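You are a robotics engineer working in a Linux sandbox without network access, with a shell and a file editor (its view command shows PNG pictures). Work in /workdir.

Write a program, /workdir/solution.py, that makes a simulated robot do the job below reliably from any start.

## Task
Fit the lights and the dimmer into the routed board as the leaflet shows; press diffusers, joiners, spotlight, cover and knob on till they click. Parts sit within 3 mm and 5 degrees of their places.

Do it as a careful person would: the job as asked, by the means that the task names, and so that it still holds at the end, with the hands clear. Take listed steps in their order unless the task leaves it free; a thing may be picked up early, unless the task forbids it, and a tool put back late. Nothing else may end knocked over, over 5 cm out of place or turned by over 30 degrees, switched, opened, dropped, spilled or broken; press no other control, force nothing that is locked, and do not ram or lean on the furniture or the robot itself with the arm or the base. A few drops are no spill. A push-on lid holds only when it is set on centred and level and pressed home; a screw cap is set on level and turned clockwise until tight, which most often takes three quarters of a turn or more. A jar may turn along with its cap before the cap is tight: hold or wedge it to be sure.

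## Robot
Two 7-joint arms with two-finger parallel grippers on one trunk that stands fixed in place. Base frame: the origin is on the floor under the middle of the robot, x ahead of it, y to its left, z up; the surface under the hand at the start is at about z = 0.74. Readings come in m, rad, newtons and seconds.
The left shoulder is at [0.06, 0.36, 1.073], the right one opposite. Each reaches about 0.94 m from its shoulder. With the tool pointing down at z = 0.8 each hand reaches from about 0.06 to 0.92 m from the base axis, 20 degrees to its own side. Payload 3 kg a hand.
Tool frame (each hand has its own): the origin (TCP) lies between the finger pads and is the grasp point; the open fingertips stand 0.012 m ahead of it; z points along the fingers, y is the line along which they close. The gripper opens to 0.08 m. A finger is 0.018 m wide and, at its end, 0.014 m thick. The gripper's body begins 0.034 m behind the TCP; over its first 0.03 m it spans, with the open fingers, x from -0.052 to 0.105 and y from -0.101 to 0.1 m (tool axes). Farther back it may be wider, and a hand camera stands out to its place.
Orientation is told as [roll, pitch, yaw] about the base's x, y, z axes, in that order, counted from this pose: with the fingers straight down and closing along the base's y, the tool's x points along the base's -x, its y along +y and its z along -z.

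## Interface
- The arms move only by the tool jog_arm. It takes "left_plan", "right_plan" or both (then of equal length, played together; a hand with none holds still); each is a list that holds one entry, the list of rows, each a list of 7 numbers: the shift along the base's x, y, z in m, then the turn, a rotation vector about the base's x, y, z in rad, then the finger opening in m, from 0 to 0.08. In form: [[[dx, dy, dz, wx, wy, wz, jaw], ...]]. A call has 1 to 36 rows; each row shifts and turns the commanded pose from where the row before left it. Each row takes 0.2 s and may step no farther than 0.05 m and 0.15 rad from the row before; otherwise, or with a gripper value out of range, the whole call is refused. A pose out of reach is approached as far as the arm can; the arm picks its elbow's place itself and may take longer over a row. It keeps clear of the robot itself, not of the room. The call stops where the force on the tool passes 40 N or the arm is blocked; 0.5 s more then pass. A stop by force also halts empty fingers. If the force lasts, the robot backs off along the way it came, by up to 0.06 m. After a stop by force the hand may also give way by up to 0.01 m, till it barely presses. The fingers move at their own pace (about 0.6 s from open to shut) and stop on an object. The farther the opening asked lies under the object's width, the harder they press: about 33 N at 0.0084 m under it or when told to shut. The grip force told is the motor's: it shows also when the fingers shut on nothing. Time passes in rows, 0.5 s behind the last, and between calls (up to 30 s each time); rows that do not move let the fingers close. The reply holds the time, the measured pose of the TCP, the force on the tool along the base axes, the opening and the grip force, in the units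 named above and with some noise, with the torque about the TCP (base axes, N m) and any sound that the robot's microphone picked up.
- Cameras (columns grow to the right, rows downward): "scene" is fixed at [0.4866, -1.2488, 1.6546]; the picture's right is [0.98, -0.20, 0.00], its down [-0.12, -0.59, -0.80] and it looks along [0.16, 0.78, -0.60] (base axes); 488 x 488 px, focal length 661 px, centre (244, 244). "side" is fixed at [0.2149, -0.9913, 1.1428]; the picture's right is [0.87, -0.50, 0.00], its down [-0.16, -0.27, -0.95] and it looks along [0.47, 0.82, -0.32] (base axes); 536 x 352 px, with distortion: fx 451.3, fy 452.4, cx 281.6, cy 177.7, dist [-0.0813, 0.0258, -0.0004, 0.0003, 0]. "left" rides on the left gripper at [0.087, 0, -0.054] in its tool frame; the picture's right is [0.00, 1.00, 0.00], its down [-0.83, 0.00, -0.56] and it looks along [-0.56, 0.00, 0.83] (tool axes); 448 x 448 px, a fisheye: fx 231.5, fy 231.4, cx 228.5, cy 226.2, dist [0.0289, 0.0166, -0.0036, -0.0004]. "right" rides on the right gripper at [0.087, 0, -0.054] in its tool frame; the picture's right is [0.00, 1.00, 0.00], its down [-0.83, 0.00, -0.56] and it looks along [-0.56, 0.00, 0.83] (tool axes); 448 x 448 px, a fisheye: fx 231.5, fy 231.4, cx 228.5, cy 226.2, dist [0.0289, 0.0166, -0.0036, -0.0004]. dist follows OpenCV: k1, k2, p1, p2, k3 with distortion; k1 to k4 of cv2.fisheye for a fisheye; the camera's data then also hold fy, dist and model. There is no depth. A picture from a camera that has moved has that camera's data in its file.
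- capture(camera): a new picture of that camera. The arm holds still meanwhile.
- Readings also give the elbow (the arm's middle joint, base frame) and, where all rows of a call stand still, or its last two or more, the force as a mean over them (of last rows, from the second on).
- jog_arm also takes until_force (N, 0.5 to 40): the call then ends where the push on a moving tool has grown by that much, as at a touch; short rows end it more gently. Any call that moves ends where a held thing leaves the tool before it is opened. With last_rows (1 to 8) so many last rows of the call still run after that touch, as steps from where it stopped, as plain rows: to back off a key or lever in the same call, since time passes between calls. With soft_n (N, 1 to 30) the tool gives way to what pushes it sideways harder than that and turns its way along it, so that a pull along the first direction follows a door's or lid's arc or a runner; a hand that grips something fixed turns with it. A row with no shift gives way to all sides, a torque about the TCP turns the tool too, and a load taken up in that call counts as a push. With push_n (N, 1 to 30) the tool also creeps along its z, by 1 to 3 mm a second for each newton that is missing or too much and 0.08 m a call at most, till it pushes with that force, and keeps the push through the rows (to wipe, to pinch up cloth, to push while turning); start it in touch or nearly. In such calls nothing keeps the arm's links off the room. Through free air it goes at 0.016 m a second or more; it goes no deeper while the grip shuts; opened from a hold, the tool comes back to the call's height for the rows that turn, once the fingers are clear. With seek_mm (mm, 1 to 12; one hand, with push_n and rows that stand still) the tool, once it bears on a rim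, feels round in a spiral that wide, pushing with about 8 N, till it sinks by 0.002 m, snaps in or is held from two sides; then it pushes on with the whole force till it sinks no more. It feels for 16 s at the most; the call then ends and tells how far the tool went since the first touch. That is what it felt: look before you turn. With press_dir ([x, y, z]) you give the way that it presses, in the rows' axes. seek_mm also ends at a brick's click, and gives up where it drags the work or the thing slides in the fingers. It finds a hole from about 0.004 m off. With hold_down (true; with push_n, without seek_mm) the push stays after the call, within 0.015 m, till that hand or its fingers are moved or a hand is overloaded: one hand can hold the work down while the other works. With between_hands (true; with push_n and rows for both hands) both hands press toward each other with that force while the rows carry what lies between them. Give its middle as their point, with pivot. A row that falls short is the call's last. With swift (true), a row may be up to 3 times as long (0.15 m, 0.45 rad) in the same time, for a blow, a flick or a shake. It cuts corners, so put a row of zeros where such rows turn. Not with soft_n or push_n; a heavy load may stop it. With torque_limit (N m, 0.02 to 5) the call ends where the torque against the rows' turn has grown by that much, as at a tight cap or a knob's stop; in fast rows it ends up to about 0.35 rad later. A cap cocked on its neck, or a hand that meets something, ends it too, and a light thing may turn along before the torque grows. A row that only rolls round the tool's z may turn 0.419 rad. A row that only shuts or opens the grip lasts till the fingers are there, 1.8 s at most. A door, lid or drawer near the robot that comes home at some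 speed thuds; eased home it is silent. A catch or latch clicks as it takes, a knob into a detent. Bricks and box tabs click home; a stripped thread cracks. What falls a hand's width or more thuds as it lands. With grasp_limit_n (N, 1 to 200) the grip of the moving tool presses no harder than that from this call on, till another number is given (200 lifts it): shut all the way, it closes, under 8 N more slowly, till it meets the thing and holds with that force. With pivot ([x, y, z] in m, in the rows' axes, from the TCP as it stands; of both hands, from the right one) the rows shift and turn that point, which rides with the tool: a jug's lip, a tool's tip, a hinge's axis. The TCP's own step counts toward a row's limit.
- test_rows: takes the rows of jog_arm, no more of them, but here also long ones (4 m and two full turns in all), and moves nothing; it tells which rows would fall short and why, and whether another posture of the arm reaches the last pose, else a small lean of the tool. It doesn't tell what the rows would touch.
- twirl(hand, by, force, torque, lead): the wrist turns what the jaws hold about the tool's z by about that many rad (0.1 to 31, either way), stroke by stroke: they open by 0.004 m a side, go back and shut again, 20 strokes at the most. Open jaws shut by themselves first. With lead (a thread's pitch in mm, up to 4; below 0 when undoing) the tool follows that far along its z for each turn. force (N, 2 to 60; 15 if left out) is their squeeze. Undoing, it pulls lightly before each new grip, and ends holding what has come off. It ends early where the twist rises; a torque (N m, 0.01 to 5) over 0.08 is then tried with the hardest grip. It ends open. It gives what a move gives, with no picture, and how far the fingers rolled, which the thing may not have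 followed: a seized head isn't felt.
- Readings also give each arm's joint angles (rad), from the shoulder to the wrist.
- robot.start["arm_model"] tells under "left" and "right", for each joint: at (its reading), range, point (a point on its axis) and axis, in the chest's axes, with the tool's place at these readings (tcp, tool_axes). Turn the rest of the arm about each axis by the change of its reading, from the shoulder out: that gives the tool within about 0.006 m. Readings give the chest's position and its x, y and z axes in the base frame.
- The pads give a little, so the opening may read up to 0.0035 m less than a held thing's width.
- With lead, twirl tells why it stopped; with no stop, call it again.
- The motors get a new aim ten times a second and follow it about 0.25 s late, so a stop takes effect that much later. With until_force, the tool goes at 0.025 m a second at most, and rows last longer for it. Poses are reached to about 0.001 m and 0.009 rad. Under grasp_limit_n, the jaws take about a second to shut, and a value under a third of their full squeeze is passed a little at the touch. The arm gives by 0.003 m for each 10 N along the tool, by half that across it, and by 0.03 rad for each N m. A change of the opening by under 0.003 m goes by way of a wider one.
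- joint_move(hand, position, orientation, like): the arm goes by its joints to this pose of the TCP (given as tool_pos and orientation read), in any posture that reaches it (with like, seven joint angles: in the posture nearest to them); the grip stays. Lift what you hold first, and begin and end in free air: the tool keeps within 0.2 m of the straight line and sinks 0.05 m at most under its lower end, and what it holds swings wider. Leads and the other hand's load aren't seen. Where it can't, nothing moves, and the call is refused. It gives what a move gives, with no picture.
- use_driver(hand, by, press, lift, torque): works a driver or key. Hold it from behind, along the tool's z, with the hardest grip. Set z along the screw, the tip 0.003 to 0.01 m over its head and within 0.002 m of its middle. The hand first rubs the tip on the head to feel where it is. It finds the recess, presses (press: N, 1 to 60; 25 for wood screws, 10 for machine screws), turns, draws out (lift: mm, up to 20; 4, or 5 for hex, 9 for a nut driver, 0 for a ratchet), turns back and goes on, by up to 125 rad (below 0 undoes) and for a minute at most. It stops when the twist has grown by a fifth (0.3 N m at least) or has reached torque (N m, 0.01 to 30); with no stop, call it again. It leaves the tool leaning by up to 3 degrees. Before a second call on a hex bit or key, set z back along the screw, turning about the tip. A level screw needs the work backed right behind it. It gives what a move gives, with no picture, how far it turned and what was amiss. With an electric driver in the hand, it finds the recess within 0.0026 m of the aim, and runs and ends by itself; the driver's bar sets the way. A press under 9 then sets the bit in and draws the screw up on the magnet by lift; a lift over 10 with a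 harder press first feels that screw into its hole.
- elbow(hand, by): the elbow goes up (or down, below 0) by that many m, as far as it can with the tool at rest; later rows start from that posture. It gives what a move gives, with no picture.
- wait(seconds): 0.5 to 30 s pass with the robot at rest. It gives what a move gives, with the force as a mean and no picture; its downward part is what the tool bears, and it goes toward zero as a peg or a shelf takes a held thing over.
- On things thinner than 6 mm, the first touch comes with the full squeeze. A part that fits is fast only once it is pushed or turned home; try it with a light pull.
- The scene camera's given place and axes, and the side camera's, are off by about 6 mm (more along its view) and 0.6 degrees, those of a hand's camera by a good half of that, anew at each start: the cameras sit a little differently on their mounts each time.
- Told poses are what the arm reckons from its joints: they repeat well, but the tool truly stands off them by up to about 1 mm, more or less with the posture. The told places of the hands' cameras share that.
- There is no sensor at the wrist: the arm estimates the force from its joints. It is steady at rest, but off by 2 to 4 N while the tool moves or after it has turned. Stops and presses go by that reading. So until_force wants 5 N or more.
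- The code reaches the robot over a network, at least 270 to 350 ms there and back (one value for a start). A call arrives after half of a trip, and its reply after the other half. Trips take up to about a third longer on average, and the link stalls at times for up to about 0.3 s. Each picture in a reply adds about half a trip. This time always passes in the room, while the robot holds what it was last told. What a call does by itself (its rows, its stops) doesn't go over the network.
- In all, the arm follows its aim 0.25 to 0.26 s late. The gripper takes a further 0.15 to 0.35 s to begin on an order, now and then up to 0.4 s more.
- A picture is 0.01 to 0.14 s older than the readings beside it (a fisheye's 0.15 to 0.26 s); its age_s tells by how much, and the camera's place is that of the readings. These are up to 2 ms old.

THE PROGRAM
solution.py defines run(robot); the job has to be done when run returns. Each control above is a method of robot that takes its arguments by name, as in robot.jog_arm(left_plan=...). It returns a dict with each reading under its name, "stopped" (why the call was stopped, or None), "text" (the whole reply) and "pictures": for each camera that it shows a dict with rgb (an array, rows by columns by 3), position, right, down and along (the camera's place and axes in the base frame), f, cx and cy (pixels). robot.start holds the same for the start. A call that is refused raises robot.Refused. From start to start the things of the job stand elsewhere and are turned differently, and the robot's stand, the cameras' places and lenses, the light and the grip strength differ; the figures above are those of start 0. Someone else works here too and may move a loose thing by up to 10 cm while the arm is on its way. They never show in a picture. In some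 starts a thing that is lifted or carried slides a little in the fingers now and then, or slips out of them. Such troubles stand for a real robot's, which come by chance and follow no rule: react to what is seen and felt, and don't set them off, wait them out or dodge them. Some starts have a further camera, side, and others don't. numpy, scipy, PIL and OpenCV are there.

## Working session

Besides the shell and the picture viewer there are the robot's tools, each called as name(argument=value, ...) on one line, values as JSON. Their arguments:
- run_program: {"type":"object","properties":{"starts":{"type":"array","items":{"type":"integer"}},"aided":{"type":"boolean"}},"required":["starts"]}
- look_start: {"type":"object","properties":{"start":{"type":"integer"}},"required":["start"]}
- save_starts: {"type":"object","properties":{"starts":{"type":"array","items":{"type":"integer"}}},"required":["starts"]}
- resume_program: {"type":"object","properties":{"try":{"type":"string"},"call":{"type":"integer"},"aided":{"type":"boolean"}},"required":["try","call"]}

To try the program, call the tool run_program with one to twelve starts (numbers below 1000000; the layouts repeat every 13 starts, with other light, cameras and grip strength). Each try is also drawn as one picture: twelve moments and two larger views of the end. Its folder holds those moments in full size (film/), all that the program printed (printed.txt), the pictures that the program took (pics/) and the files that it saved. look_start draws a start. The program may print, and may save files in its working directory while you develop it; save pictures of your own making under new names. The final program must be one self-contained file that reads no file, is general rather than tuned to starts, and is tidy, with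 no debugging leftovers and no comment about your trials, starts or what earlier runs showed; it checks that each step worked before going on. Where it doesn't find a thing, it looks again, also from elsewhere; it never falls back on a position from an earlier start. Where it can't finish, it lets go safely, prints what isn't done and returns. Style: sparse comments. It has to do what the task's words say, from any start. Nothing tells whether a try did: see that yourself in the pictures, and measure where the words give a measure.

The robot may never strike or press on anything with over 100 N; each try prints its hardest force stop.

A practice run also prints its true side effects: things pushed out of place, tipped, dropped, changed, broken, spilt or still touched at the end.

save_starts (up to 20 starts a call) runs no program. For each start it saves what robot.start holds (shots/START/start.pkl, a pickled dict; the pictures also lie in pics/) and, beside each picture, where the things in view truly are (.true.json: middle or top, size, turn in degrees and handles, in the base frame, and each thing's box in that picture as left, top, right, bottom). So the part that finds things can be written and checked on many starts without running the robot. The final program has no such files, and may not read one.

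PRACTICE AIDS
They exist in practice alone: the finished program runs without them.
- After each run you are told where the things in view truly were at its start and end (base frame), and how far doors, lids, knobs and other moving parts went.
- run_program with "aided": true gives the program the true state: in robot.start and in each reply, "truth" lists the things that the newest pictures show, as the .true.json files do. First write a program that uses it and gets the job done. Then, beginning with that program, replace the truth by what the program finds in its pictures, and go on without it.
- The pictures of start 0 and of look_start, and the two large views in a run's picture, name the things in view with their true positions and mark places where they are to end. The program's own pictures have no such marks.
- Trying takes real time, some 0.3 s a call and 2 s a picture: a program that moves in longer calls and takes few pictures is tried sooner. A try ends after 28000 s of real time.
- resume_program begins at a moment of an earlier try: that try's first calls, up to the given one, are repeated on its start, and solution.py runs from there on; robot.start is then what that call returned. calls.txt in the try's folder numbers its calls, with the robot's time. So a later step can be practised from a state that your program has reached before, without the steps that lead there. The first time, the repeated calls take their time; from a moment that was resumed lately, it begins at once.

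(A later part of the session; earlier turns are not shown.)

View /workdir/v/a.png

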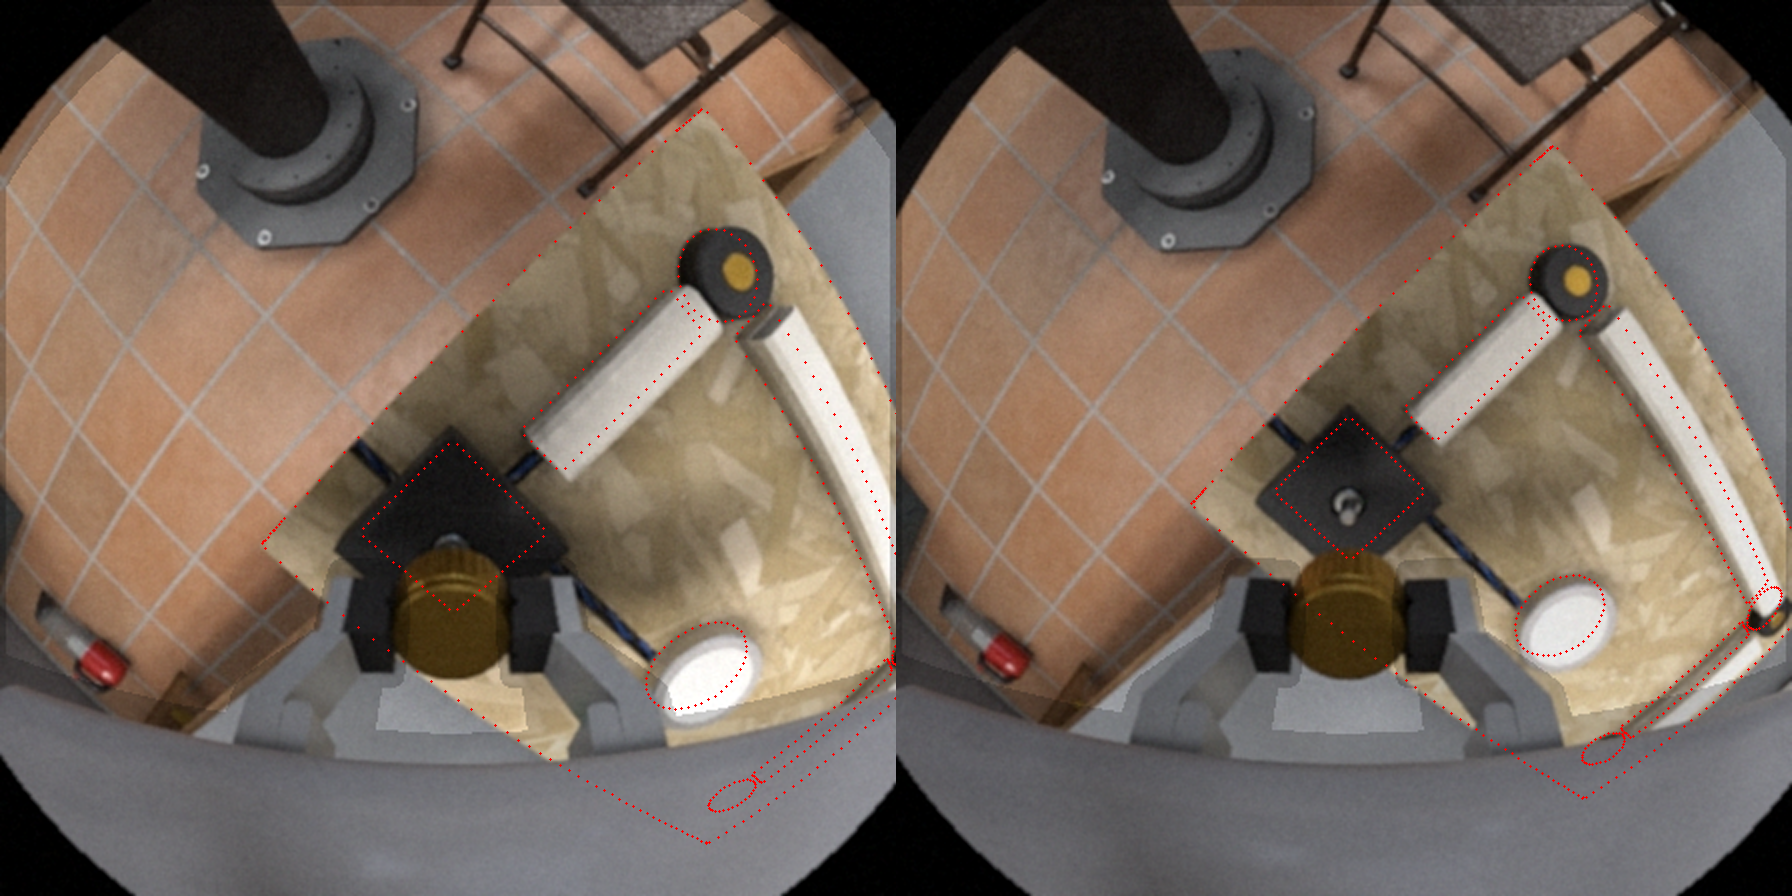

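```bash
cd /workdir && sed -n 320,365p src/f_job.py; cat src/a_geom.py src/b_vision.py
```

```text
        taker, between = self.arms[giver.side > 0], hold @ take
        tools = meeting(self.scene.reaches, between if giver.side > 0 else inv(between))
        given, taken = tools[::giver.side]
        opening, width = part.shape.width + 0.008, giver.held
        ready = self.travel(giver, waiting_pose(given), None, part, hold) and giver.arrive([backed(given, 0.16), given])
        if ready:
            taken = giver.tool @ between
            ready = (self.fly(taker, waiting_pose(taken), opening) and taker.arrive([backed(taken, 0.16), backed(taken, 0.04)]))
            log_meeting(giver, taker, part, hold)  # DEV
            ready = ready and taker.arrive([taken], speed=0.025, until_force=10) and taker.close_on(part.shape.width)
        keeper, other = (taker, giver) if ready else (giver, taker)
        if not other.parked:
            other.open(width + 0.008 if ready else opening)
            other.arrive([backed(other.tool, 0.04)], speed=0.05)
            self.withdraw(other, 0.12)
            self.park(other)
        self.withdraw(keeper, 0.04)
        return keeper, self.as_gripped(taker, part, inv(take), 2) if ready else hold

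    def withdraw(self, arm, by):
        tool = backed(arm.tool, by)
        arm.arrive([tool, frame(tool[:3, 3], waiting_pose(tool)[:3, :3])])

    # fitting

    def line_up(self, arm, part, hold):
        """Brings the held part just over its seat; gives the hold and the tool pose at which it is home."""
        for _ in range(4):
            view = arm.look()
            seen = self.in_hand(part, hold, view)
            hold = hold if seen is None else seen
            board = self.board_in(view.without([apply(view.tool @ hold, solid.hull) for solid in part.shape.solids]))
            if seen is None or board is None:
                return hold, None
            home = aligned(part.shape, hold, arm.tool, board @ part.seat)
            if sink(shifted(home, UP * part.let_go), finger_points(arm.gap), self.scene.terrain([part]).height) > 0.001:
                return hold, None
            if arm.near(shifted(home, UP * (arm.tool - home)[2, 3]), 0.004, 2 * DEG):
                break
            arm.nudge(shifted(home, UP * (part.depth + 0.012)))
        for height in (0.008, 0.005, 0.002):
            if not arm.nudge(shifted(home, UP * (part.depth + height)), until_force=10):
                return hold, None
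            log_step("over", arm, home, arm.force[2])  # DEV
        return hold, home

"""Assembles the light panel: light bars, diffusers, joiners, spotlight, dimmer module, cover and knob."""
import contextlib
import copy
import itertools
from dataclasses import dataclass

import cv2
import numpy as np
from numpy.linalg import inv, norm
from scipy.ndimage import maximum_filter1d
from scipy.optimize import least_squares
from scipy.signal import argrelmin
from scipy.spatial.transform import Rotation

MM = 0.001
DEG = np.pi / 180
TABLE = 0.740
UP = np.array([0.0, 0.0, 1.0])
RANDOM = np.random.default_rng(0)


# ---------------------------------------------------------------- frames

def frame(position=(0, 0, 0), rotation=np.eye(3)):
    pose = np.eye(4)
    pose[:3, :3], pose[:3, 3] = rotation, position
    return pose


def turn(vector):
    return Rotation.from_rotvec(vector).as_matrix()


def rotvec(rotation):
    return Rotation.from_matrix(rotation).as_rotvec()


def flat(x, y, z, yaw=0.0):
    c, s = np.cos(yaw), np.sin(yaw)
    return np.array([[c, -s, 0, x], [s, c, 0, y], [0, 0, 1, z], [0, 0, 0, 1]])


def shifted(pose, by):
    return frame(pose[:3, 3] + by, pose[:3, :3])


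def backed(tool, by):
    return shifted(tool, -by * tool[:3, 2])


def levelled(pose, z):
    return flat(*pose[:2, 3], z, yaw_of(pose))


def apply(pose, points):
    return np.asarray(points, float) @ pose[:3, :3].T + pose[:3, 3]


def yaw_of(pose):
    return np.arctan2(pose[1, 0], pose[0, 0])


def tilt_of(pose):
    return np.arccos(np.clip(pose[2, 2], -1, 1))


def wrap(angle, period=2 * np.pi):
    return (angle + period / 2) % period - period / 2


def unit(vector):
    return vector / (norm(vector, axis=-1, keepdims=True) + 1e-12)


def swing(start, end):
    """The shortest turn from one direction to another, as a rotation vector."""
    axis = np.cross(start, end)
    return unit(axis) * np.arctan2(norm(axis), np.dot(start, end))


def corners(*spans):
    return np.array(list(itertools.product(*spans)), float)


def grown(points, margin):
    """The points of a body, widened on the level."""
    angles = np.arange(8) * np.pi / 4
    return (points[:, None] + margin * np.c_[np.cos(angles), np.sin(angles), 0 * angles]).reshape(-1, 3)


def distance(first, second):
    """Gap between the footprints of two convex bodies; below 0 where they overlap."""
    angles = np.arange(180) * 2 * DEG
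    directions = np.array([np.cos(angles), np.sin(angles)])
    return ((first[:, :2] @ directions).min(0) - (second[:, :2] @ directions).max(0)).max()


# ---------------------------------------------------------------- shapes (given in mm)

ANY, DARK, WARM, GOLD = (0, 0, 0), (-0.58, -0.58, -0.58), (0.8, 0.55, 0), (0.6, 0.2, -0.8)


def edge_rows(points, tangents, normals, tint, weight):
    """Edge samples: point, tangent, outward normal, colour of the inside against the outside, weight."""
    rows = np.empty((len(points), 13))
    rows[:, :3], rows[:, 3:6], rows[:, 6:9] = np.multiply(points, MM), tangents, normals
    rows[:, 9:12], rows[:, 12] = tint, weight
    return rows


def loop(size, z, tint=ANY, at=(0, 0), weight=1.0):
    """A level circle (size is its diameter) or rectangle (size is a pair)."""
    if np.isscalar(size):
        angles = np.linspace(0, 2 * np.pi, int(np.clip(size, 8, 44)), endpoint=False)
        normals = np.c_[np.cos(angles), np.sin(angles), 0 * angles]
        points = normals * size / 2
    else:
        points, normals = [], []
        for axis, sign in itertools.product((0, 1), (-1, 1)):
            half = max(size[1 - axis] / 2 - 2, 0)
            for along in np.linspace(-half, half, int(np.clip(half * 0.8, 1, 12 + half / 5))):
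                normals.append(np.eye(3)[axis] * sign)
                points.append(normals[-1] * size[axis] / 2 + np.eye(3)[1 - axis] * along)
    return edge_rows(np.add(points, [*at, z]), np.cross(UP, normals), normals, tint, weight)


@dataclass
class Prism:
    size: object
    bottom: float
    top: float

    def __post_init__(self):
        self.round = np.isscalar(self.size)
        if self.round:
            angles = np.arange(16) * np.pi / 8
            sides, reach = np.c_[np.cos(angles), np.sin(angles), 0 * angles], [self.size * 0.48] * 16
            outline = sides[:, :2] * self.size * 0.505
        else:
            sides, reach = np.r_[np.eye(3)[:2], -np.eye(3)[:2]], np.tile(self.size, 2) / 2
            outline = corners((-0.5, 0.5), (-0.5, 0.5)) * self.size
        self.planes = np.r_[sides, [UP, -UP]], (np.r_[reach, self.top, -self.bottom] - 0.5) * MM
        self.hull = np.array([[*p, z] for p in outline for z in (self.bottom, self.top)]) * MM

    def uprights(self, eye):
        """The vertical edges, or a cylinder's outline as seen from the eye."""
        if self.round:
            half = np.arccos(min(1, self.size / 2 * MM / (norm(eye[:2]) + 1e-9)))
            angles = np.arctan2(eye[1], eye[0]) + np.array([-half, half])
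            feet = np.c_[np.cos(angles), np.sin(angles)] * self.size / 2
        else:
            feet = corners((-0.5, 0.5), (-0.5, 0.5)) * self.size
        points = np.reshape([[*p, z] for p in feet for z in np.arange(self.bottom + 1.8, self.top - 1, 3)], (-1, 3))
        return edge_rows(points, UP, unit(points * [1, 1, 0]), ANY, 0.7)

    def hides(self, points, eye):
        normals, offsets = self.planes
        room, slope = offsets - points @ normals.T, (eye - points) @ normals.T
        crossing = room / np.where(abs(slope) < 1e-9, 1e-9, slope)
        enter = np.where(slope < 0, crossing, 0).max(1)
        return enter.clip(0) < np.where(slope >= 0, crossing, 1).min(1)


class Shape:
    """Origin in the middle of the underside; the first solid is the one that is gripped."""

    def __init__(self, solids, loops, sunk=(), blunt=()):
        """sunk: edges deep in a groove. blunt: edges that show well only as part of the outline."""
        self.loops, self.sunk, self.blunt = (np.vstack([np.zeros((0, 13)), *rows]) for rows in (loops, sunk, blunt))
        self.grooved = bool(sunk)
        self.solids, self.body = solids, solids[0]
        self.round = self.body.round
        self.length, self.width = np.broadcast_to(self.body.size, 2) * MM
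        self.height = self.body.top * MM
        self.middle = UP * self.height / 2
        self.hull = np.vstack([s.hull for s in solids])
        self.skin = np.vstack([loop(s.size, z)[:, :3] for s in solids for z in (s.bottom, s.top)])
        self.core = 0.4 * self.middle + 0.6 * self.skin
        self.period = 0 if self.round else np.pi / 2 if self.length == self.width else np.pi
        self.slim = self.period == np.pi
        self.tipping = np.arctan2(self.hull[self.hull[:, 2] == 0, 1].max(), self.height / 2)

    def resting(self, rotation):
        """The pose with that turn in which the part touches level ground, its middle over the origin."""
        return frame(-np.r_[(rotation @ self.middle)[:2], (self.hull @ rotation[2]).min()], rotation)

    def rests(self):
        """The poses in which the part can lie on level ground."""
        poses = [self.resting(turn([roll * DEG, 0, 0])) for roll in range(-1, 182)]
        heights = np.array([apply(pose, self.middle)[2] for pose in poses])
        return [poses[k] for k in argrelmin(heights)[0]]

    def hides(self, points, eye):
        return np.any([solid.hides(points, eye) for solid in self.solids], axis=0)

    def edges(self, eye, up):
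        """The edge samples in sight. A light bar mirrors the table, so that its lower edges hardly show."""
        ray, blunt = unit(eye - self.loops[:, :3]), self.blunt.copy()
        grazing = ((self.loops[:, 2] - self.middle[2]) * ray[:, 2] < 0) & ((ray * self.loops[:, 6:9]).sum(1) < 0.25)
        blunt[self.hides(blunt[:, :3], 2 * blunt[:, :3] - eye), 12] *= 0.3
        rows = np.vstack([self.loops[~grazing], blunt] + [solid.uprights(eye) for solid in self.solids])
        rows = rows[(norm(np.cross(unit(eye - rows[:, :3]), rows[:, 3:6]), axis=1) > 0.3) & ~self.hides(rows[:, :3], eye)]
        rows[self.grooved & ((rows[:, 1:3] - self.middle[1:]) @ up[1:] < -0.007), 12] *= 0.3
        ray = eye - self.sunk[:, :3]
        return np.r_[rows, self.sunk[ray[:, 2] > np.maximum(abs(ray[:, 1]), abs(ray[:, 0]) * 0.55)]]


def led_places(length):
    count = int((length - 8) / 12.5)
    return (np.arange(count) - (count - 1) / 2) * 12.5


def light_bar(length):
    leds = [loop((4, 3.2), 12, GOLD, (x, 0)) for x in led_places(length)]
    return Shape([Prism((length, 18), 0, 16)],
                 [loop((length, 18), 16), loop((length - 5.4, 12.6), 16, DARK, weight=0.4), loop((length, 18), 0)], leds)


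def diffuser(length):
    tongue, shoulders, top = (length - 7, 10.5), loop((length, 18), 13.7), loop((length, 13), 16.2)
    return Shape([Prism((length, 18), 5, 13.7), Prism((length, 13), 12.5, 16.2), Prism((length - 7, 9), 0, 5.5)],
                 [top[top[:, 6] != 0], loop((length, 18), 5), loop(tongue, 0, weight=0.6), loop(tongue, 5, weight=0.6)],
                 blunt=[rows[rows[:, 7] != 0] for rows in (shoulders, top)])


JOINER = Shape([Prism(30, 0, 22)], [loop(30, 21), loop(30, 1), loop(11.5, 22.2, GOLD, weight=2)])
SPOTLIGHT = Shape([Prism(54, 10, 22), Prism(48, 0, 10.5)],
                  [loop(52.5, 21.8), loop(53.6, 10, weight=0.4), loop(47.5, 0.3, weight=0.3)])
MODULE = Shape([Prism((44, 44), 0, 20), Prism(6, 20, 38)],
               [loop((43.4, 43.4), 19.7), loop((43.8, 43.8), 0.8), loop(6, 38, weight=0.5)]
               + [loop(5.6, 20.3, GOLD, at) for at in corners((-15, 15), (-15, 15))])
COVER = Shape([Prism((53, 53), 0, 15)],
              [loop((53, 53), 15), loop((53, 53), 0.3), loop(13.4, 15), loop((45.6, 45.6), 0, DARK)])
KNOB = Shape([Prism(28, 0, 18)], [loop(26.2, 18), loop(28, 0.8), loop(8.4, 0, DARK, weight=3)])
LENGTHS = {"long": 210, "medium": 102, "short": 66}
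CHANNELS = {"long": (0, 70, 0), "medium": (125, 0, 90), "short": (-125, 18, 90)}
JOINER_PLACES = [(-125, 70, 0), (125, 70, 0), (125, -70, 0)]
SPOT_PLACE, DIMMER_PLACE = (0, -30, 0), (-125, -56, 0)
POCKETS = [((211.6, 19.6), CHANNELS["long"]), ((19.6, 103.6), CHANNELS["medium"]), ((19.6, 67.6), CHANNELS["short"]),
           (49.6, SPOT_PLACE), ((45.6, 45.6), DIMMER_PLACE)] + [(31.6, at) for at in JOINER_PLACES]
BOARD = Shape([Prism((340, 220), 0, 24)],
              [loop((340, 220), 24, WARM)] + [loop(size, 24, DARK, at[:2]) for size, at in POCKETS])


# ---------------------------------------------------------------- pictures

def finger_boxes(gap):
    """Corner points of the pads and finger links in the tool frame."""
    half = gap / 2 / MM
    pad = corners((-9, 9), (half, half + 13.5), (-7, 12))
    link = np.r_[corners((-9, 9), (half + 5, half + 13.5), (-7,)), corners((-11, 11), (half + 6, half + 26), (-34, -22))]
    return [box * [MM, side * MM, MM] for side in (-1, 1) for box in (pad, link)]


def camera_frame(picture):
    axes = np.array([picture["right"], picture["down"], picture["along"]], float).T
    return frame(picture["position"], turn(rotvec(axes)))


class Mount:
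    """Where a hand camera sits on its tool: as told, and as calibrated."""

    def __init__(self, told):
        self.told, self.true, self.slack = told, told, 14


class View:
    def __init__(self, picture, mount, tool, gap):
        self.rgb = np.asarray(picture["rgb"], np.float32)[:, :, :3]
        self.light = (self.rgb / 255) ** 2.2
        self.focal = np.array([picture["f"], picture.get("fy", picture["f"])])
        self.centre = np.array([picture["cx"], picture["cy"]]) - 0.5
        self.dist = np.asarray(picture["dist"], float)
        self.mount, self.tool, self.gap = mount, tool, gap
        self.masks = {}

    @property
    def camera(self):
        return self.tool @ self.mount.true

    def project(self, points):
        camera = self.camera
        q = (points - camera[:3, 3]) @ camera[:3, :3]
        radius = np.hypot(q[..., 0], q[..., 1]) + 1e-12
        angle = np.arctan2(radius, q[..., 2])
        square, k = np.minimum(angle, 1.4) ** 2, self.dist
        bent = angle * (1 + square * (k[0] + square * (k[1] + square * (k[2] + square * k[3]))))
        return q[..., :2] * (bent / radius)[..., None] * self.focal + self.centre

    def sample(self, image, pixels):
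        pixels = pixels.astype(np.float32)
        return cv2.remap(image, pixels[..., 0], pixels[..., 1], cv2.INTER_LINEAR)

    def blot(self, mask, points, margin):
        """Blanks the picture of a convex body. Straight edges bend in a fisheye, so long bodies go by slices."""
        first, second = np.triu_indices(len(points), 1) if len(points) <= 24 else ([0], [0])
        share = np.linspace(0, 1, 13)[:, None, None]
        dense = np.r_[points, (points[first] * share + points[second] * (1 - share)).reshape(-1, 3)]
        along = dense[:, np.ptp(dense, axis=0).argmax()]
        cuts = np.linspace(along.min(), along.max(), 2 + int(np.ptp(along) / 0.06))
        pixels = self.project(dense).clip(-2000, 2000).round().astype(np.int32)
        for low, high in zip(cuts, cuts[1:]):
            outline = cv2.convexHull(pixels[(along > low - 0.012) & (along < high + 0.012)])
            cv2.fillConvexPoly(mask, outline, 0)
            cv2.polylines(mask, [outline], True, 0, 2 * margin + 1)

    @property
    def open(self):
        """Mask of the pixels that the hand itself doesn't cover."""
        slack = self.mount.slack
        if slack not in self.masks:
            mask = self.masks[slack] = np.zeros(self.rgb.shape[:2], np.uint8)
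            cv2.circle(mask, tuple(self.centre.astype(int).tolist()), int(self.focal[0] * 1.13), 1, -1)
            mask[:3], mask[:, :3], mask[:, -3:] = 0, 0, 0
            lip = self.project(apply(self.tool, corners((0.017,), np.linspace(-0.11, 0.11, 15), (-0.032,))))
            below = np.r_[lip, [[2000, lip[-1, 1]], [2000, 2000], [-2000, 2000], [-2000, lip[0, 1]]]]
            cv2.fillPoly(mask, [(below - [0, slack]).astype(np.int32)], 0)
            for box in finger_boxes(self.gap):
                self.blot(mask, apply(self.tool, box), slack)
        return self.masks[slack]

    def without(self, bodies):
        """The same view with these bodies blanked."""
        view = copy.copy(self)
        view.masks = {self.mount.slack: self.open.copy()}
        for points in bodies:
            self.blot(view.open, points, 3)
        return view


# ---------------------------------------------------------------- fitting a shape to its edges

STEP = 0.5


@dataclass
class Fit:
    """support: share of the edges in sight that the pictures bear out; ends: the same for a slim part's worse end."""
    pose: np.ndarray
    support: float = 0.0
    seen: float = 0.0
    evidence: float = 0.0
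    ends: float = 1.0


def edge_profiles(view, shape, pose, axes, reach):
    """For each edge sample in sight: the contrast along its normal, its Jacobian and the sample itself."""
    rows = shape.edges(apply(inv(pose), view.camera[:3, 3]), pose[2, :3])
    points = apply(pose, rows[:, :3])
    pixels = view.project(points)
    keep = view.sample(view.open, pixels[None])[0] > 0
    total = rows[:, 12].sum()
    rows, points, pixels = rows[keep], points[keep], pixels[keep]
    offsets = np.arange(-reach - 1, reach + 1.01, STEP)
    if not len(rows):
        return np.zeros((0, len(offsets) - 4)), np.zeros((0, 6)), rows, total
    slopes = np.stack([view.project(points + 1e-5 * axis) - pixels for axis in axes[:3, :3].T], 1) / 1e-5
    to_axes = pose[:3, :3].T @ axes[:3, :3]
    tangent = unit(np.einsum("ni,nij->nj", rows[:, 3:6] @ to_axes, slopes))
    normal = tangent[:, ::-1] * [-1, 1]
    normal *= np.where(np.einsum("ni,nij,nj->n", rows[:, 6:9] @ to_axes, slopes, normal) < 0, -1, 1)[:, None]
    line = pixels[:, None] + offsets[:, None] * normal[:, None]
    colour = sum(view.sample(view.light, line + side * tangent[:, None]) for side in (-1, 0, 1)) / 3
    colour *= 116 / (colour.mean((1, 2), keepdims=True) + 0.004) ** 0.55
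    fall = (colour[:, :-4] + colour[:, 1:-3] - colour[:, 3:-1] - colour[:, 4:]) / 3
    tint = rows[:, None, 9:12]
    contrast = np.where(tint.any(2), (fall * tint).sum(2).clip(0), norm(fall, axis=2))
    contrast *= view.sample(view.open, line[:, 2:-2]) > 0
    push = np.einsum("nij,nj->ni", slopes, normal)
    return contrast, np.c_[push, np.cross(apply(inv(axes), points), push)], rows, total


def best_offset(contrast, jacobian, weight, state, spread):
    """Random search for the small motion that puts most samples on strong edges."""
    strength = cv2.GaussianBlur(np.pad(contrast / (contrast + 18), ((0, 0), (1, 1))), (5, 1), 1.2)
    middle, rows = strength.shape[1] // 2, np.arange(len(weight))
    trials = np.r_[np.zeros((1, 6)), RANDOM.normal(size=(1200, 6)) * spread]
    for shrink in (0.35, 0.12, 0.05, 0):
        columns = (trials @ jacobian.T / STEP + middle).round().astype(int).clip(0, 2 * middle)
        score = strength[rows, columns] @ weight / weight.sum() - 0.002 * (((state + trials) / spread) ** 2).sum(1)
        best = trials[np.argsort(-score)[:16]]
        along_axes = best[0] + np.vstack([np.diag(spread) * size for size in np.linspace(-2, 2, 30)])
        trials = np.r_[best, along_axes, np.repeat(best, 25, 0) + RANDOM.normal(size=(400, 6)) * spread * shrink]
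    return best[0]


def nearest_peaks(contrast, within):
    offsets = (np.arange(contrast.shape[1]) - contrast.shape[1] // 2) * STEP
    peaks = np.zeros_like(contrast)
    inner = contrast[:, 1:-1]
    peaks[:, 1:-1] = inner * ((inner >= contrast[:, :-2]) & (inner > contrast[:, 2:]))
    column = (peaks * np.exp(-0.5 * (offsets / within) ** 2)).argmax(1).clip(1, len(offsets) - 2)
    rows = np.arange(len(column))
    before, top, after = (contrast[rows, column + k] for k in (-1, 0, 1))
    fine = ((before - after) / np.minimum(before - 2 * top + after, -1e-6) / 2).clip(-1, 1)
    return offsets[column] + fine * STEP, peaks[rows, column]


def fit_shape(shape, pose, views, spread, axes=None, search=(12, 6)):
    """Moves the pose until the shape's edges lie on the pictures'. spread: prior per axis, in mm and degrees."""
    spread = np.multiply(spread, [MM] * 3 + [DEG] * 3)
    axes = frame(apply(pose, shape.middle), (pose if axes is None else axes)[:3, :3])
    local, state = inv(axes) @ pose, np.zeros(6)
    for stage, reach in enumerate([*search, 3, 3, 3]):
        moved = axes @ frame(state[:3], turn(state[3:]))
        parts = [edge_profiles(view, shape, moved @ local, moved, reach) for view in views]
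        contrast, jacobian, rows = (np.concatenate([p[k] for p in parts]) for k in range(3))
        weight = rows[:, 12]
        if len(weight) < 10:
            return Fit(pose)
        if stage < len(search):
            state = state + best_offset(contrast, jacobian, weight, state, spread)
            continue
        offset, peak = nearest_peaks(contrast, 1.5)
        trust, change = weight * peak ** 2 / (peak ** 2 + 6 ** 2), np.zeros(6)
        for width in (1.2, 0.8, 0.5, 0.5):
            robust = trust / (1 + ((offset - jacobian @ change) / width) ** 2)
            information = (jacobian.T * robust) @ jacobian + np.diag(spread ** -2.0)
            change = np.linalg.solve(information, jacobian.T @ (robust * offset) - state / spread ** 2)
        state = state + change
    agree = trust * np.exp(-0.5 * ((offset - jacobian @ change) / 0.8) ** 2)
    ends = [side * rows[:, 0] > shape.length / 2 - MM for side in (-1, 1) if shape.slim]
    return Fit(axes @ frame(state[:3], turn(state[3:])) @ local, agree.sum() / weight.sum(),
               max(p[2][:, 12].sum() / p[3] for p in parts), (agree - 0.35 * weight).sum(),
               min((agree[end].sum() / weight[end].sum() for end in ends if weight[end].sum() > 3), default=1.0))


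def calibrate(mount, views, board):
    """Finds the camera's true place on the tool, and the board, from views of the board."""
    marks = corners((-0.12, 0.12), (-0.07, 0.07), (BOARD.height,))
    for spread, search in (((7, 7, 5, 0.6, 0.6, 1.5), (20, 8)), ((1.5, 1.5, 1.5, 0.5, 0.5, 0.5), (4,))):
        fits = [(v, fit_shape(BOARD, board, [v], spread, search=search)) for v in views]
        sights = [(v.tool, apply(inv(v.camera) @ f.pose, marks)) for v, f in fits if f.support > 0.5 and f.seen > 0.3]
        if len(sights) < 3:
            return None

        def unpack(x):
            return (mount.told @ frame(x[:3] * MM, turn(x[3:6] * DEG)),
                    flat(board[0, 3] + x[6] * MM, board[1, 3] + x[7] * MM, TABLE + x[8] * MM, yaw_of(board) + x[9] * DEG))

        def residuals(x):
            camera, pose = unpack(x)
            misses = [(apply(tool @ camera, seen) - apply(pose, marks)).ravel() / (0.6 * MM) for tool, seen in sights]
            return np.concatenate(misses + [x[:3] / 5, x[3:6] / 0.5, [x[8] / 0.3]])

        mount.true, board = unpack(least_squares(residuals, np.zeros(10), loss="soft_l1").x)
        mount.slack = 3
    return board
```

```bash
cd /workdir && cat src/c_find.py src/e_arm.py
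```

```text
# ---------------------------------------------------------------- finding things on the table

class Grid:
    """A top-down raster: rows run along x, columns along y."""

    def __init__(self, low, high, cell):
        self.low, self.cell = np.array(low, float), cell
        self.size = tuple(np.ceil((np.array(high) - low) / cell).astype(int))

    def points(self):
        return np.stack(np.indices(self.size), -1) * self.cell + self.low

    def index(self, points):
        index = ((points[..., :2] - self.low) / self.cell).round().astype(int)
        return index[..., 0].clip(0, self.size[0] - 1), index[..., 1].clip(0, self.size[1] - 1)

    def footprint(self, points, margin=0.0):
        mask = np.zeros(self.size, np.uint8)
        outline = cv2.convexHull(((points[:, 1::-1] - self.low[::-1]) / self.cell * 16).round().astype(np.int32))
        cv2.fillConvexPoly(mask, outline, 1, shift=4)
        if margin:
            cv2.polylines(mask, [outline], True, 1, max(1, round(2 * margin / self.cell)), shift=4)
        return mask > 0


def ramp(value, start, end):
    return np.clip((value - start) / (end - start), 0, 1)


def pocket_outline(size, at):
    return Prism(size, 23, 24).hull + [at[0] * MM, at[1] * MM, 0]


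def from_above(view, points):
    """The picture resampled at the given points, and how well each of them is seen."""
    pixels = view.project(points)
    ray = view.camera[:3, 3] - points
    distance = norm(ray, axis=-1)
    quality = (ray[..., 2].clip(0) / distance) ** 3 / np.maximum(distance, 0.2) ** 2 * 0.04
    smooth = cv2.GaussianBlur(view.rgb, (0, 0), 0.7)
    return view.sample(smooth, pixels) + 4, quality * (view.sample(view.open, pixels) > 0)


def table_colour(colour, weight):
    """The commonest near-neutral colour."""
    samples = np.log(colour[weight > 0.05][::7])
    if len(samples) < 50:
        return np.full(3, 140.0)
    hue = samples - samples.mean(1, keepdims=True)
    for width, centre in ((0.16, np.zeros(3)), (0.08, None), (0.05, None)):
        centre = np.median(hue[near], 0) if centre is None else centre
        near = norm(hue - centre, axis=1) < max(width, np.percentile(norm(hue - centre, axis=1), 5))
    return np.exp(np.median(samples[near], 0))


def colour_maps(views, grid, board=None):
    """How white, black, green, gold, red, wooden and bare each cell looks, merged over the views."""
    on_board = pockets = np.zeros(grid.size, bool)
    if board is not None:
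        on_board = grid.footprint(apply(board, BOARD.hull))
        pockets = np.any([grid.footprint(apply(board, pocket_outline(*p)), 0.003) for p in POCKETS], 0)
    height = TABLE + np.where(on_board, 0.036, 0.017 if board is not None else BOARD.height)
    points, total, maps = np.dstack([grid.points(), height]), 1e-9, {}
    for view in views:
        colour, weight = from_above(view, points)
        if board is not None:
            beside, off_top = (from_above(view.without([apply(board, body)]), points)[1] > 0
                               for body in (BOARD.hull, pocket_outline((330, 210), (0, 0))))
            weight = weight * np.where(on_board, ~off_top, beside)
        colour = np.log(colour / table_colour(colour, weight * ~on_board))
        ground = np.zeros_like(colour)
        for region in (on_board, ~on_board):
            known = region & ~pockets & (weight > 0)
            if known.sum() > 50:
                filled = np.where(known[..., None], colour, np.median(colour[known], 0))
                coded = (filled * 60 + 160).clip(0, 255).astype(np.uint8)
                ground[region] = (cv2.medianBlur(coded, int(0.055 / grid.cell) * 2 + 1)[region] - 160.0) / 60
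        (r, g, b), lift, hue = colour.transpose(2, 0, 1), colour - ground, np.ptp(colour, axis=2)
        scores = {
            "white": np.where(on_board, ramp(hue, 0.26, 0.16) * ramp(lift[..., 2], -0.4, -0.2),
                              ramp(hue, 0.42, 0.25) * ramp(lift[..., 0], 0.08, 0.26)),
            "black": ramp(hue + 0.2 * pockets, 0.6, 0.35) * ramp(lift.mean(2), -0.22, -0.5),
            "green": ramp(g - np.maximum(r, b), 0.08, 0.22),
            "gold": ramp(g - b - 0.25 * on_board, 0.12, 0.35) * ramp(r - g, 0.5, 0.35) * ramp(r - g, -0.05, 0.05),
            "red": ramp(r - np.maximum(g, b), 0.55, 0.8),
            "wood": ramp(g - b, 0.08, 0.18) * ramp(r - g, 0.24, 0.16) * ramp(r, -0.1, 0.1),
            "bare": ramp(hue, 0.16, 0.09) * ramp(abs(lift.mean(2) + 0.1), 0.42, 0.26),
        }
        total = total + weight
        for name, score in scores.items():
            maps[name] = maps.get(name, 0) + score * weight
    maps = {name: (score / (total + 0.004)).astype(np.float32) for name, score in maps.items()}
    return maps | {"seen": total, "open": np.ones(grid.size, np.float32)}


def stencil(shape, yaw, cell):
    """Matched filter: the footprint counts for, a band round it against."""
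    half = int(np.hypot(shape.length, shape.width) / 2 / cell) + 7
    x, y = np.abs(((np.stack(np.indices((2 * half + 1,) * 2), -1) - half) * cell @ flat(0, 0, 0, yaw)[:2, :2])
                  .transpose(2, 0, 1))
    if shape.round:
        past = [np.hypot(x, y) - shape.width / 2]
        outside = past[0]
    else:
        past = [x - shape.length / 2, y - shape.width / 2]
        outside = np.maximum(*past)
    inside = ramp(outside, cell / 2, -cell / 2)
    bands = [(outside < 0.01) & (own > 0.003) & (other < 0 if own is not other else True)
             for own, other in zip(past, past[::-1])]
    return (inside / inside.sum() - sum(band / band.sum() for band in bands) * 0.7).astype(np.float32)


def board_stencil(yaw, cell):
    grid = Grid((-0.22, -0.22), (0.22 + cell / 2,) * 2, cell)
    pose = flat(0, 0, 0, yaw)
    holes = np.any([grid.footprint(apply(pose, pocket_outline(*p))) for p in POCKETS], 0)
    wood = grid.footprint(apply(pose, BOARD.hull))
    band = grid.footprint(apply(pose, BOARD.hull), 0.015) & ~wood
    wood &= ~holes
    return (wood / wood.sum() - 0.6 * holes / holes.sum() - 0.4 * band / band.sum()).astype(np.float32)


def matches(score, grid, stencils, count, least, size=(0.04, 0.04)):
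    """The best places and headings for a set of (yaw, stencil) in a score map, each with room of that size."""
    best, heading = np.full(grid.size, -1, np.float32), np.zeros(grid.size)
    for yaw, kernel in stencils:
        response = cv2.filter2D(score, -1, kernel, borderType=cv2.BORDER_CONSTANT)
        heading[response > best] = yaw
        best = np.maximum(best, response)
    found = []
    while len(found) < count and best.max() > least:
        row, column = np.unravel_index(best.argmax(), grid.size)
        found.append((best[row, column], *(grid.low + np.array([row, column]) * grid.cell), heading[row, column]))
        taken = apply(flat(*found[-1][1:3], 0, found[-1][3]), corners((-0.5, 0.5), (-0.5, 0.5), (0,)) * [*size, 0])
        best[grid.footprint(taken)] = -1
    return found


def guess_board(views):
    grid = Grid((0.4, -0.6), (1.2, 0.6), 0.005)
    stencils = [(yaw, board_stencil(yaw, grid.cell)) for yaw in np.arange(0, 360, 4) * DEG]
    return [flat(x, y, TABLE, yaw) for _, x, y, yaw in matches(colour_maps(views, grid)["wood"], grid, stencils, 1, 0.25)]


def find_board(views):
    fits = [fit_shape(BOARD, guess, [view], (7, 7, 4, 0.5, 0.5, 2), search=(20, 10))
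            for guess in guess_board(views) for view in views]
    fit = max(fits, key=lambda fit: fit.support * fit.seen, default=Fit(None))
    return levelled(fit.pose, TABLE) if fit.support > 0.5 else None


def find_leaflet(maps, grid, board):
    """The foot of the leaflet, which stands behind the board; its x axis points to the back."""
    paper = np.clip(maps["white"] + maps["wood"], 0, 1) * ~grid.footprint(apply(board, BOARD.hull), 0.004)
    offsets = (np.stack(np.indices((241, 241)), -1) - 120) * grid.cell
    stencils = []
    for yaw in np.arange(-40, 41, 2) * DEG:
        back, side = (offsets @ flat(0, 0, 0, yaw)[:2, :2]).transpose(2, 0, 1)
        sheet, front = (abs(side) < 0.21) & (abs(back - 0.01) < 0.01), (abs(side) < 0.21) & (abs(back + 0.01) < 0.01)
        stencils.append((yaw, (sheet / sheet.sum() - front / front.sum()).astype(np.float32)))
    for _, x, y, yaw in matches(paper.astype(np.float32), grid, stencils, 8, 0.35):
        if x > board[0, 3] + 0.08:
            return flat(x - 0.008, y, TABLE, yaw)
    return None


@dataclass(eq=False)
class Part:
    """seat: place on the board. depth: how far it sinks into what guides it. tip: height of the fingertips on it.
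    let_go: height over its seat at which it is released. base: the part that it goes on.
    pose: None while it is lost; last: where it was then."""
    name: str
    shape: Shape
    colours: tuple
    seat: np.ndarray
    depth: float
    tip: float
    let_go: float = 0.0
    base: object = None
    pose: object = None
    last: object = None
    seated: bool = False
    pushed: bool = False
    moves: int = 0
    searches: int = 0
    doubts: int = 0

    @property
    def clicks(self):
        return not self.let_go

    @property
    def hull(self):
        return apply(self.pose, self.shape.hull)

    @property
    def centre(self):
        return apply(self.pose, self.shape.middle)

    def forget(self):
        self.last, self.pose, self.seated, self.searches = flat(*self.centre, yaw_of(self.pose)), None, False, 0


def make_parts():
    """All parts in the leaflet's order."""
    def seat(place, z):
        return flat(place[0] * MM, place[1] * MM, z * MM, place[2] * DEG)

    bars = [Part(f"{size} light bar", light_bar(length), ("white",), seat(CHANNELS[size], 14), 0.01, 0.0065, 0.005)
            for size, length in LENGTHS.items()]
    diffusers = [Part(f"{size} diffuser", diffuser(length), ("white",), seat(CHANNELS[size], 25), 0.005, 0.0065, base=bar)
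                 for (size, length), bar in zip(LENGTHS.items(), bars)]
    joiners = [Part("joiner", JOINER, ("black", "gold"), seat(place, 14), 0.01, 0.0115) for place in JOINER_PLACES]
    spotlight = Part("spotlight", SPOTLIGHT, ("white",), seat(SPOT_PLACE, 14), 0.01, 0.0115)
    module = Part("dimmer module", MODULE, ("green",), seat(DIMMER_PLACE, 14), 0.01, 0.008, 0.0035)
    cover = Part("dimmer cover", COVER, ("black",), seat(DIMMER_PLACE, 24), 0.01, 0.003, base=module)
    knob = Part("dimmer knob", KNOB, ("gold",), seat(DIMMER_PLACE, 40), 0.012, 0.003, base=module)
    return bars + diffusers + joiners + [spotlight, module, cover, knob]


def best_views(views, hull, count):
    def merit(view):
        ray = view.camera[:3, 3] - hull.mean(0)
        inside = view.sample(view.open, view.project(hull)[None]).mean()
        return inside ** 3 * unit(ray)[2] ** 2 / max(norm(ray), 0.15) ** 2

    ranked = sorted(((merit(v), k) for k, v in enumerate(views)), reverse=True)
    return [views[k] for score, k in ranked[:count] if score > 0.25 * ranked[0][0]]


def led_contrast(shape, pose, views):
    """How much yellower a strip is at the places of a light bar's LEDs than between them."""
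    x = led_places(shape.length / MM)
    points = apply(pose, np.stack([np.c_[x + shift, 0 * x, 0 * x + 12] for shift in (0, -6.25, 6.25)]) * MM)
    best = 0.0
    for view in views:
        pixels = view.project(points)
        colour, seen = np.log(view.sample(view.rgb, pixels) + 10), view.sample(view.open, pixels).all(0)
        yellow = colour[..., 0] - colour[..., 2]
        if seen.sum() >= 2:
            best = max(best, np.median((yellow[0] - yellow[1:].max(0))[seen]))
    return best


def streaks(shape, pose, views):
    """How uneven the three faces of a light bar look that have no groove."""
    along, across = np.meshgrid(np.linspace(-0.35, 0.35, 15) * shape.length, np.linspace(-4.5, 4.5, 10) * MM)
    worst = 0.0
    for normal, view in itertools.product(np.array([[0, 1, 0], [0, -1, 0], [0, 0, -1]]), views):
        middle = shape.middle + normal * [0, shape.width, shape.height] / 2
        pixels = view.project(apply(pose, middle + np.dstack([along, across * normal[2], across * normal[1]])))
        seen = view.sample(view.open, pixels).all(0)
        if seen.sum() > 4 and unit(apply(inv(pose), view.camera[:3, 3]) - middle) @ normal > 0.4:
            slopes = np.diff(np.log(view.sample(view.rgb, pixels).mean(2) + 10), axis=0)
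            worst = max(worst, np.ptp(slopes[:, seen].mean(1)))
    return worst


def likeness(part, pose, views):
    """Tells upright light bars from diffusers, which have the same outline, in views that look into the groove."""
    eyes = [apply(inv(pose), view.camera[:3, 3]) for view in views]
    views = [view for view, eye in zip(views, eyes) if eye[2] > 1.3 * abs(eye[1])]
    if not (part.shape.slim and upright(pose) and views):
        return 1.0
    lit = ramp(led_contrast(part.shape, pose, views), 0.01, 0.05)
    return 1 - 0.7 * (lit if part.clicks else 1 - lit)


def right_hue(part, pose, views):
    """Whether the pictures have the part's own hue where it would be."""
    samples = np.vstack([np.log(colour / table_colour(view.rgb + 4, view.open))[weight > 0]
                         for view in views for colour, weight in [from_above(view, apply(pose, part.shape.core)[None])]])
    if not len(samples):
        return False
    r, g, b = np.median(samples - samples[:, 1:2], 0)
    hues = {"green": g - max(r, b) > 0.1, "gold": g - b > max(0.33, r - g + 0.2)}
    return hues.get(part.colours[0], np.ptp([r, g, b]) < 0.22)


def rest_height(board, point):
    """Height of what lies under a point: the board or the table."""
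    inside = (abs(apply(inv(board), point)[:2]) < [BOARD.length / 2, BOARD.width / 2]).all()
    return TABLE + BOARD.height * inside


def upright(pose):
    return tilt_of(pose) < 1.5 * DEG


def standing(shape, doubt):
    """Prior spread for a part at rest, with its place known to about doubt mm."""
    return doubt, doubt, 0.4, 0.1, 0.1, 0.06 * doubt / shape.length


def blobs(part, maps, grid):
    """Places that have the part's colour and about its outline, as (match, x, y, yaw)."""
    shape = part.shape
    yaws = np.arange(0, shape.period, 0.007 / shape.length) if shape.period else [0.0]
    score = np.clip(sum(maps[name] for name in part.colours), 0, 1) * maps["open"]
    return matches(score, grid, [(yaw, stencil(shape, yaw, grid.cell)) for yaw in yaws], 8, 0.1,
                   (1.6 * shape.length, 1.6 * shape.width))


def sightings(part, views, maps, grid, board):
    """Places where the part seems to stand upright, as (quality, pose)."""
    for match, x, y, yaw in blobs(part, maps, grid):
        pose = flat(x, y, rest_height(board, (x, y, 0)), yaw)
        near = best_views(views, apply(pose, part.shape.hull), 2)
        fit = fit_shape(part.shape, pose, near, standing(part.shape, 3)) if near else Fit(pose)
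        if fit.seen > 0.4:
            yield fit.support * min(1, 0.4 + match) * likeness(part, fit.pose, near), fit.pose


def lying(shape, place, views, levels):
    """The best fit of a part that lies near a place in any way; levels: the heights of the ground there."""
    def merit(fit):
        doubt = ramp(streaks(shape, fit.pose, views), 0.05, 0.25) if shape.grooved else 0
        return fit.evidence - 0.6 * doubt * abs(fit.evidence)

    def best_fit(starts, spread):
        return max((fit_shape(shape, start, views, spread, place, (16, 8, 4)) for start in starts), key=merit)

    def turned(pose, vector):
        middle = frame(apply(pose, shape.middle), place[:3, :3])
        return middle @ frame(rotation=turn(vector)) @ inv(middle) @ pose

    sway, level_fits = np.minimum([12, 0.9 / shape.length, 0.5 / shape.length], 12), []
    shifts = [(0, 0)] + [(0.016, 0), (-0.016, 0), (0, 0.014), (0, -0.014)] * (shape.slim and len(views) > 1)
    for rest in shape.rests():
        period = shape.period if abs(rest[2, 2]) > 0.99 else 2 * np.pi
        for yaws in np.array_split(np.arange(0, period - 0.01, np.pi if shape.slim else 30 * DEG) if period else [0], 2):
            starts = [levelled(place, level) @ flat(*shift, 0, yaw) @ rest
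                      for level, shift, yaw in itertools.product(levels, shifts, yaws)]
            level_fits += [best_fit(starts, (4 + 4 * shape.slim, 4, 0.3, 0.1, 0.1, sway[2]))] if starts else []
    best = max(level_fits, key=merit)
    if len(levels) == 1:
        return best
    tips = np.r_[np.diag(sway)[:2], -np.diag(sway)[:2], [[0, 0, 0]]] * 1.7 * DEG
    leaning = best_fit([turned(fit.pose, tip) for fit in level_fits for tip in tips], np.r_[4, 3, 4, sway])
    return leaning if merit(leaning) > 1.2 * merit(best) + 5 else best


def disc(radius, grid):
    return cv2.getStructuringElement(cv2.MORPH_ELLIPSE, (2 * round(radius / grid.cell) + 1,) * 2)


def table_top(maps, grid, board):
    """The cells that belong to the table, with what lies on it."""
    known = (maps["bare"] > 0.5) | grid.footprint(apply(board, BOARD.hull), 0.01)
    known = cv2.morphologyEx(known.astype(np.uint8), cv2.MORPH_OPEN, disc(0.008, grid))
    known = cv2.morphologyEx(known, cv2.MORPH_CLOSE, disc(0.06, grid))
    labels = cv2.connectedComponents(cv2.morphologyEx(known, cv2.MORPH_OPEN, disc(0.03, grid)))[1]
    return labels == labels[grid.index(board[:3, 3])]


def find_parts(parts, views, maps, grid, board):
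    """Gives a pose to each of the parts that is seen; large ones first, so that they explain their cells."""
    for part in sorted(parts, key=lambda p: (-p.shape.length, p.clicks)):
        quality, pose = max(sightings(part, views, maps, grid, board), key=lambda s: s[0], default=(0, None))
        print(part.name, round(quality, 2), end="; ")  # DEV
        if quality > 0.36:
            part.pose = pose
            maps["open"][grid.footprint(part.hull, 0.004)] = 0


# ---------------------------------------------------------------- driving an arm

class Slipped(Exception):
    """What a hand held is gone."""


class Arm:
    FINGERS_DOWN = np.diag([-1, 1, -1])

    def __init__(self, robot, name):
        start = robot.start
        self.robot, self.name, self.side = robot, name, 1 if name == "left" else -1
        shoulder = np.array(start["arm_model"][name]["point"][0]) @ start["chest axes"] + start["chest position"]
        self.reach = Reach(shoulder, self.side)
        self.parking = tool_at((0.5, 0.45 * self.side, 1.0), np.pi, 0)
        self.held, self.sounds = 0.0, ""
        self.read(start)
        self.aim, self.jaw, self.parked, self.easy_joints = self.tool, 0.08, False, list(self.joints)
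        self.mount = Mount(inv(self.tool) @ camera_frame(start["pictures"][name]))

    def read(self, reply):
        rotation = Rotation.from_euler("xyz", reply[f"{self.name}_orientation"]).as_matrix() @ self.FINGERS_DOWN
        self.tool = frame(reply[f"{self.name}_tool_pos"], rotation)
        self.gap, self.force = reply[f"{self.name}_finger_gap"], np.array(reply[f"{self.name}_ft_force"])
        self.joints = reply[f"{self.name}_joint angles"]
        self.sounds += "".join(line for line in reply["text"].splitlines() if line.startswith("heard"))
        log_reply(self, reply)  # DEV
        if self.held and self.gap < max(self.held - 0.008, 0.003):
            self.held, self.aim = 0.0, self.tool
            raise Slipped(self)

    @property
    def clicked(self):
        return self.sounds.rfind("snap") > self.sounds.rfind("pop")

    def follow(self, poses, jaw=None, speed=0.15, rest=0, **options):
        """Moves through the poses and then stands still for some rows; False if the call was stopped."""
        if jaw is not None:
            self.jaw, self.held = float(np.clip(jaw, 0, 0.08)), 0.0
        rows = []
        for before, after in zip([self.aim, *poses], poses):
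            step = np.r_[after[:3, 3] - before[:3, 3], rotvec(after[:3, :3] @ before[:3, :3].T)]
            count = int(max(norm(step[:3]) / (speed * 0.2), norm(step[3:]) / 0.145)) + 1
            rows += [[*(step / count).tolist(), self.jaw]] * count
        rows += [[0.0] * 6 + [self.jaw]] * rest
        rows = sabotage(self, rows, speed)  # DEV
        self.parked = False
        for first in range(0, len(rows), 36):
            reply = self.robot.jog_arm(**{f"{self.name}_plan": [rows[first:first + 36]]}, **options)
            self.read(reply)
            if reply["stopped"]:
                self.aim = self.tool
                return False
        self.aim = poses[-1] if len(poses) else self.aim
        return True

    def arrive(self, poses, jaw=None, **options):
        """Like follow, but tells whether the tool truly got there, and goes on from where it is."""
        arrived = self.follow(poses, jaw, rest=1, **options) and self.near(poses[-1], 0.004, 3 * DEG)
        if not arrived:
            print("fell short", self.name, rel(poses[-1], self.tool, np.eye(4)), self.joints)  # DEV
            self.read(self.robot.wait(seconds=0.5))
        self.aim = self.tool
        return arrived

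    def near(self, pose, shift, angle):
        return norm(pose[:3, 3] - self.tool[:3, 3]) < shift and norm(rotvec(pose[:3, :3] @ self.tool[:3, :3].T)) < angle

    def unwind(self):
        """Goes by the joints to the parking pose, in an easy posture."""
        orientation = Rotation.from_matrix(self.parking[:3, :3] @ self.FINGERS_DOWN).as_euler("xyz")
        with contextlib.suppress(self.robot.Refused):
            self.read(self.robot.joint_move(hand=self.name, position=self.parking[:3, 3].tolist(),
                                            orientation=orientation.tolist(), like=self.easy_joints))
            self.aim = self.tool

    def open(self, gap):
        self.follow([], gap, rest=1)

    def close_on(self, width):
        """Shuts the fingers; True if they stop on something of about that width."""
        self.open(0)
        self.held = self.gap if max(width - 0.008, 0.005) < self.gap < width + 0.004 else 0.0
        return self.held > 0

    def nudge(self, pose, **options):
        """Moves on from where the joints say the tool is, which makes up for the arm's small misses."""
        self.aim = self.tool
        return self.follow([pose], **{"speed": 0.03, "rest": 1} | options)

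    def raised(self, height):
        """The aim, put that far over where the tool is."""
        return shifted(self.aim, UP * (self.tool[2, 3] + height - self.aim[2, 3]))

    def wiggle(self, radius, twist):
        """Circles round the aim, so that what bears on a rim finds its hole."""
        angles = np.arange(17) * np.pi / 6
        poses = [frame(self.aim[:3, 3] + radius * np.array([np.cos(a), np.sin(a), 0]),
                       turn(UP * twist * np.sin(2.25 * a)) @ self.aim[:3, :3]) for a in angles]
        self.follow([*poses, self.aim], rest=1)

    def look(self):
        reply = self.robot.capture(camera=self.name)
        view = View(reply["pictures"][self.name], self.mount, self.tool, self.gap)
        log_view(self, view, reply)  # DEV
        return view
```

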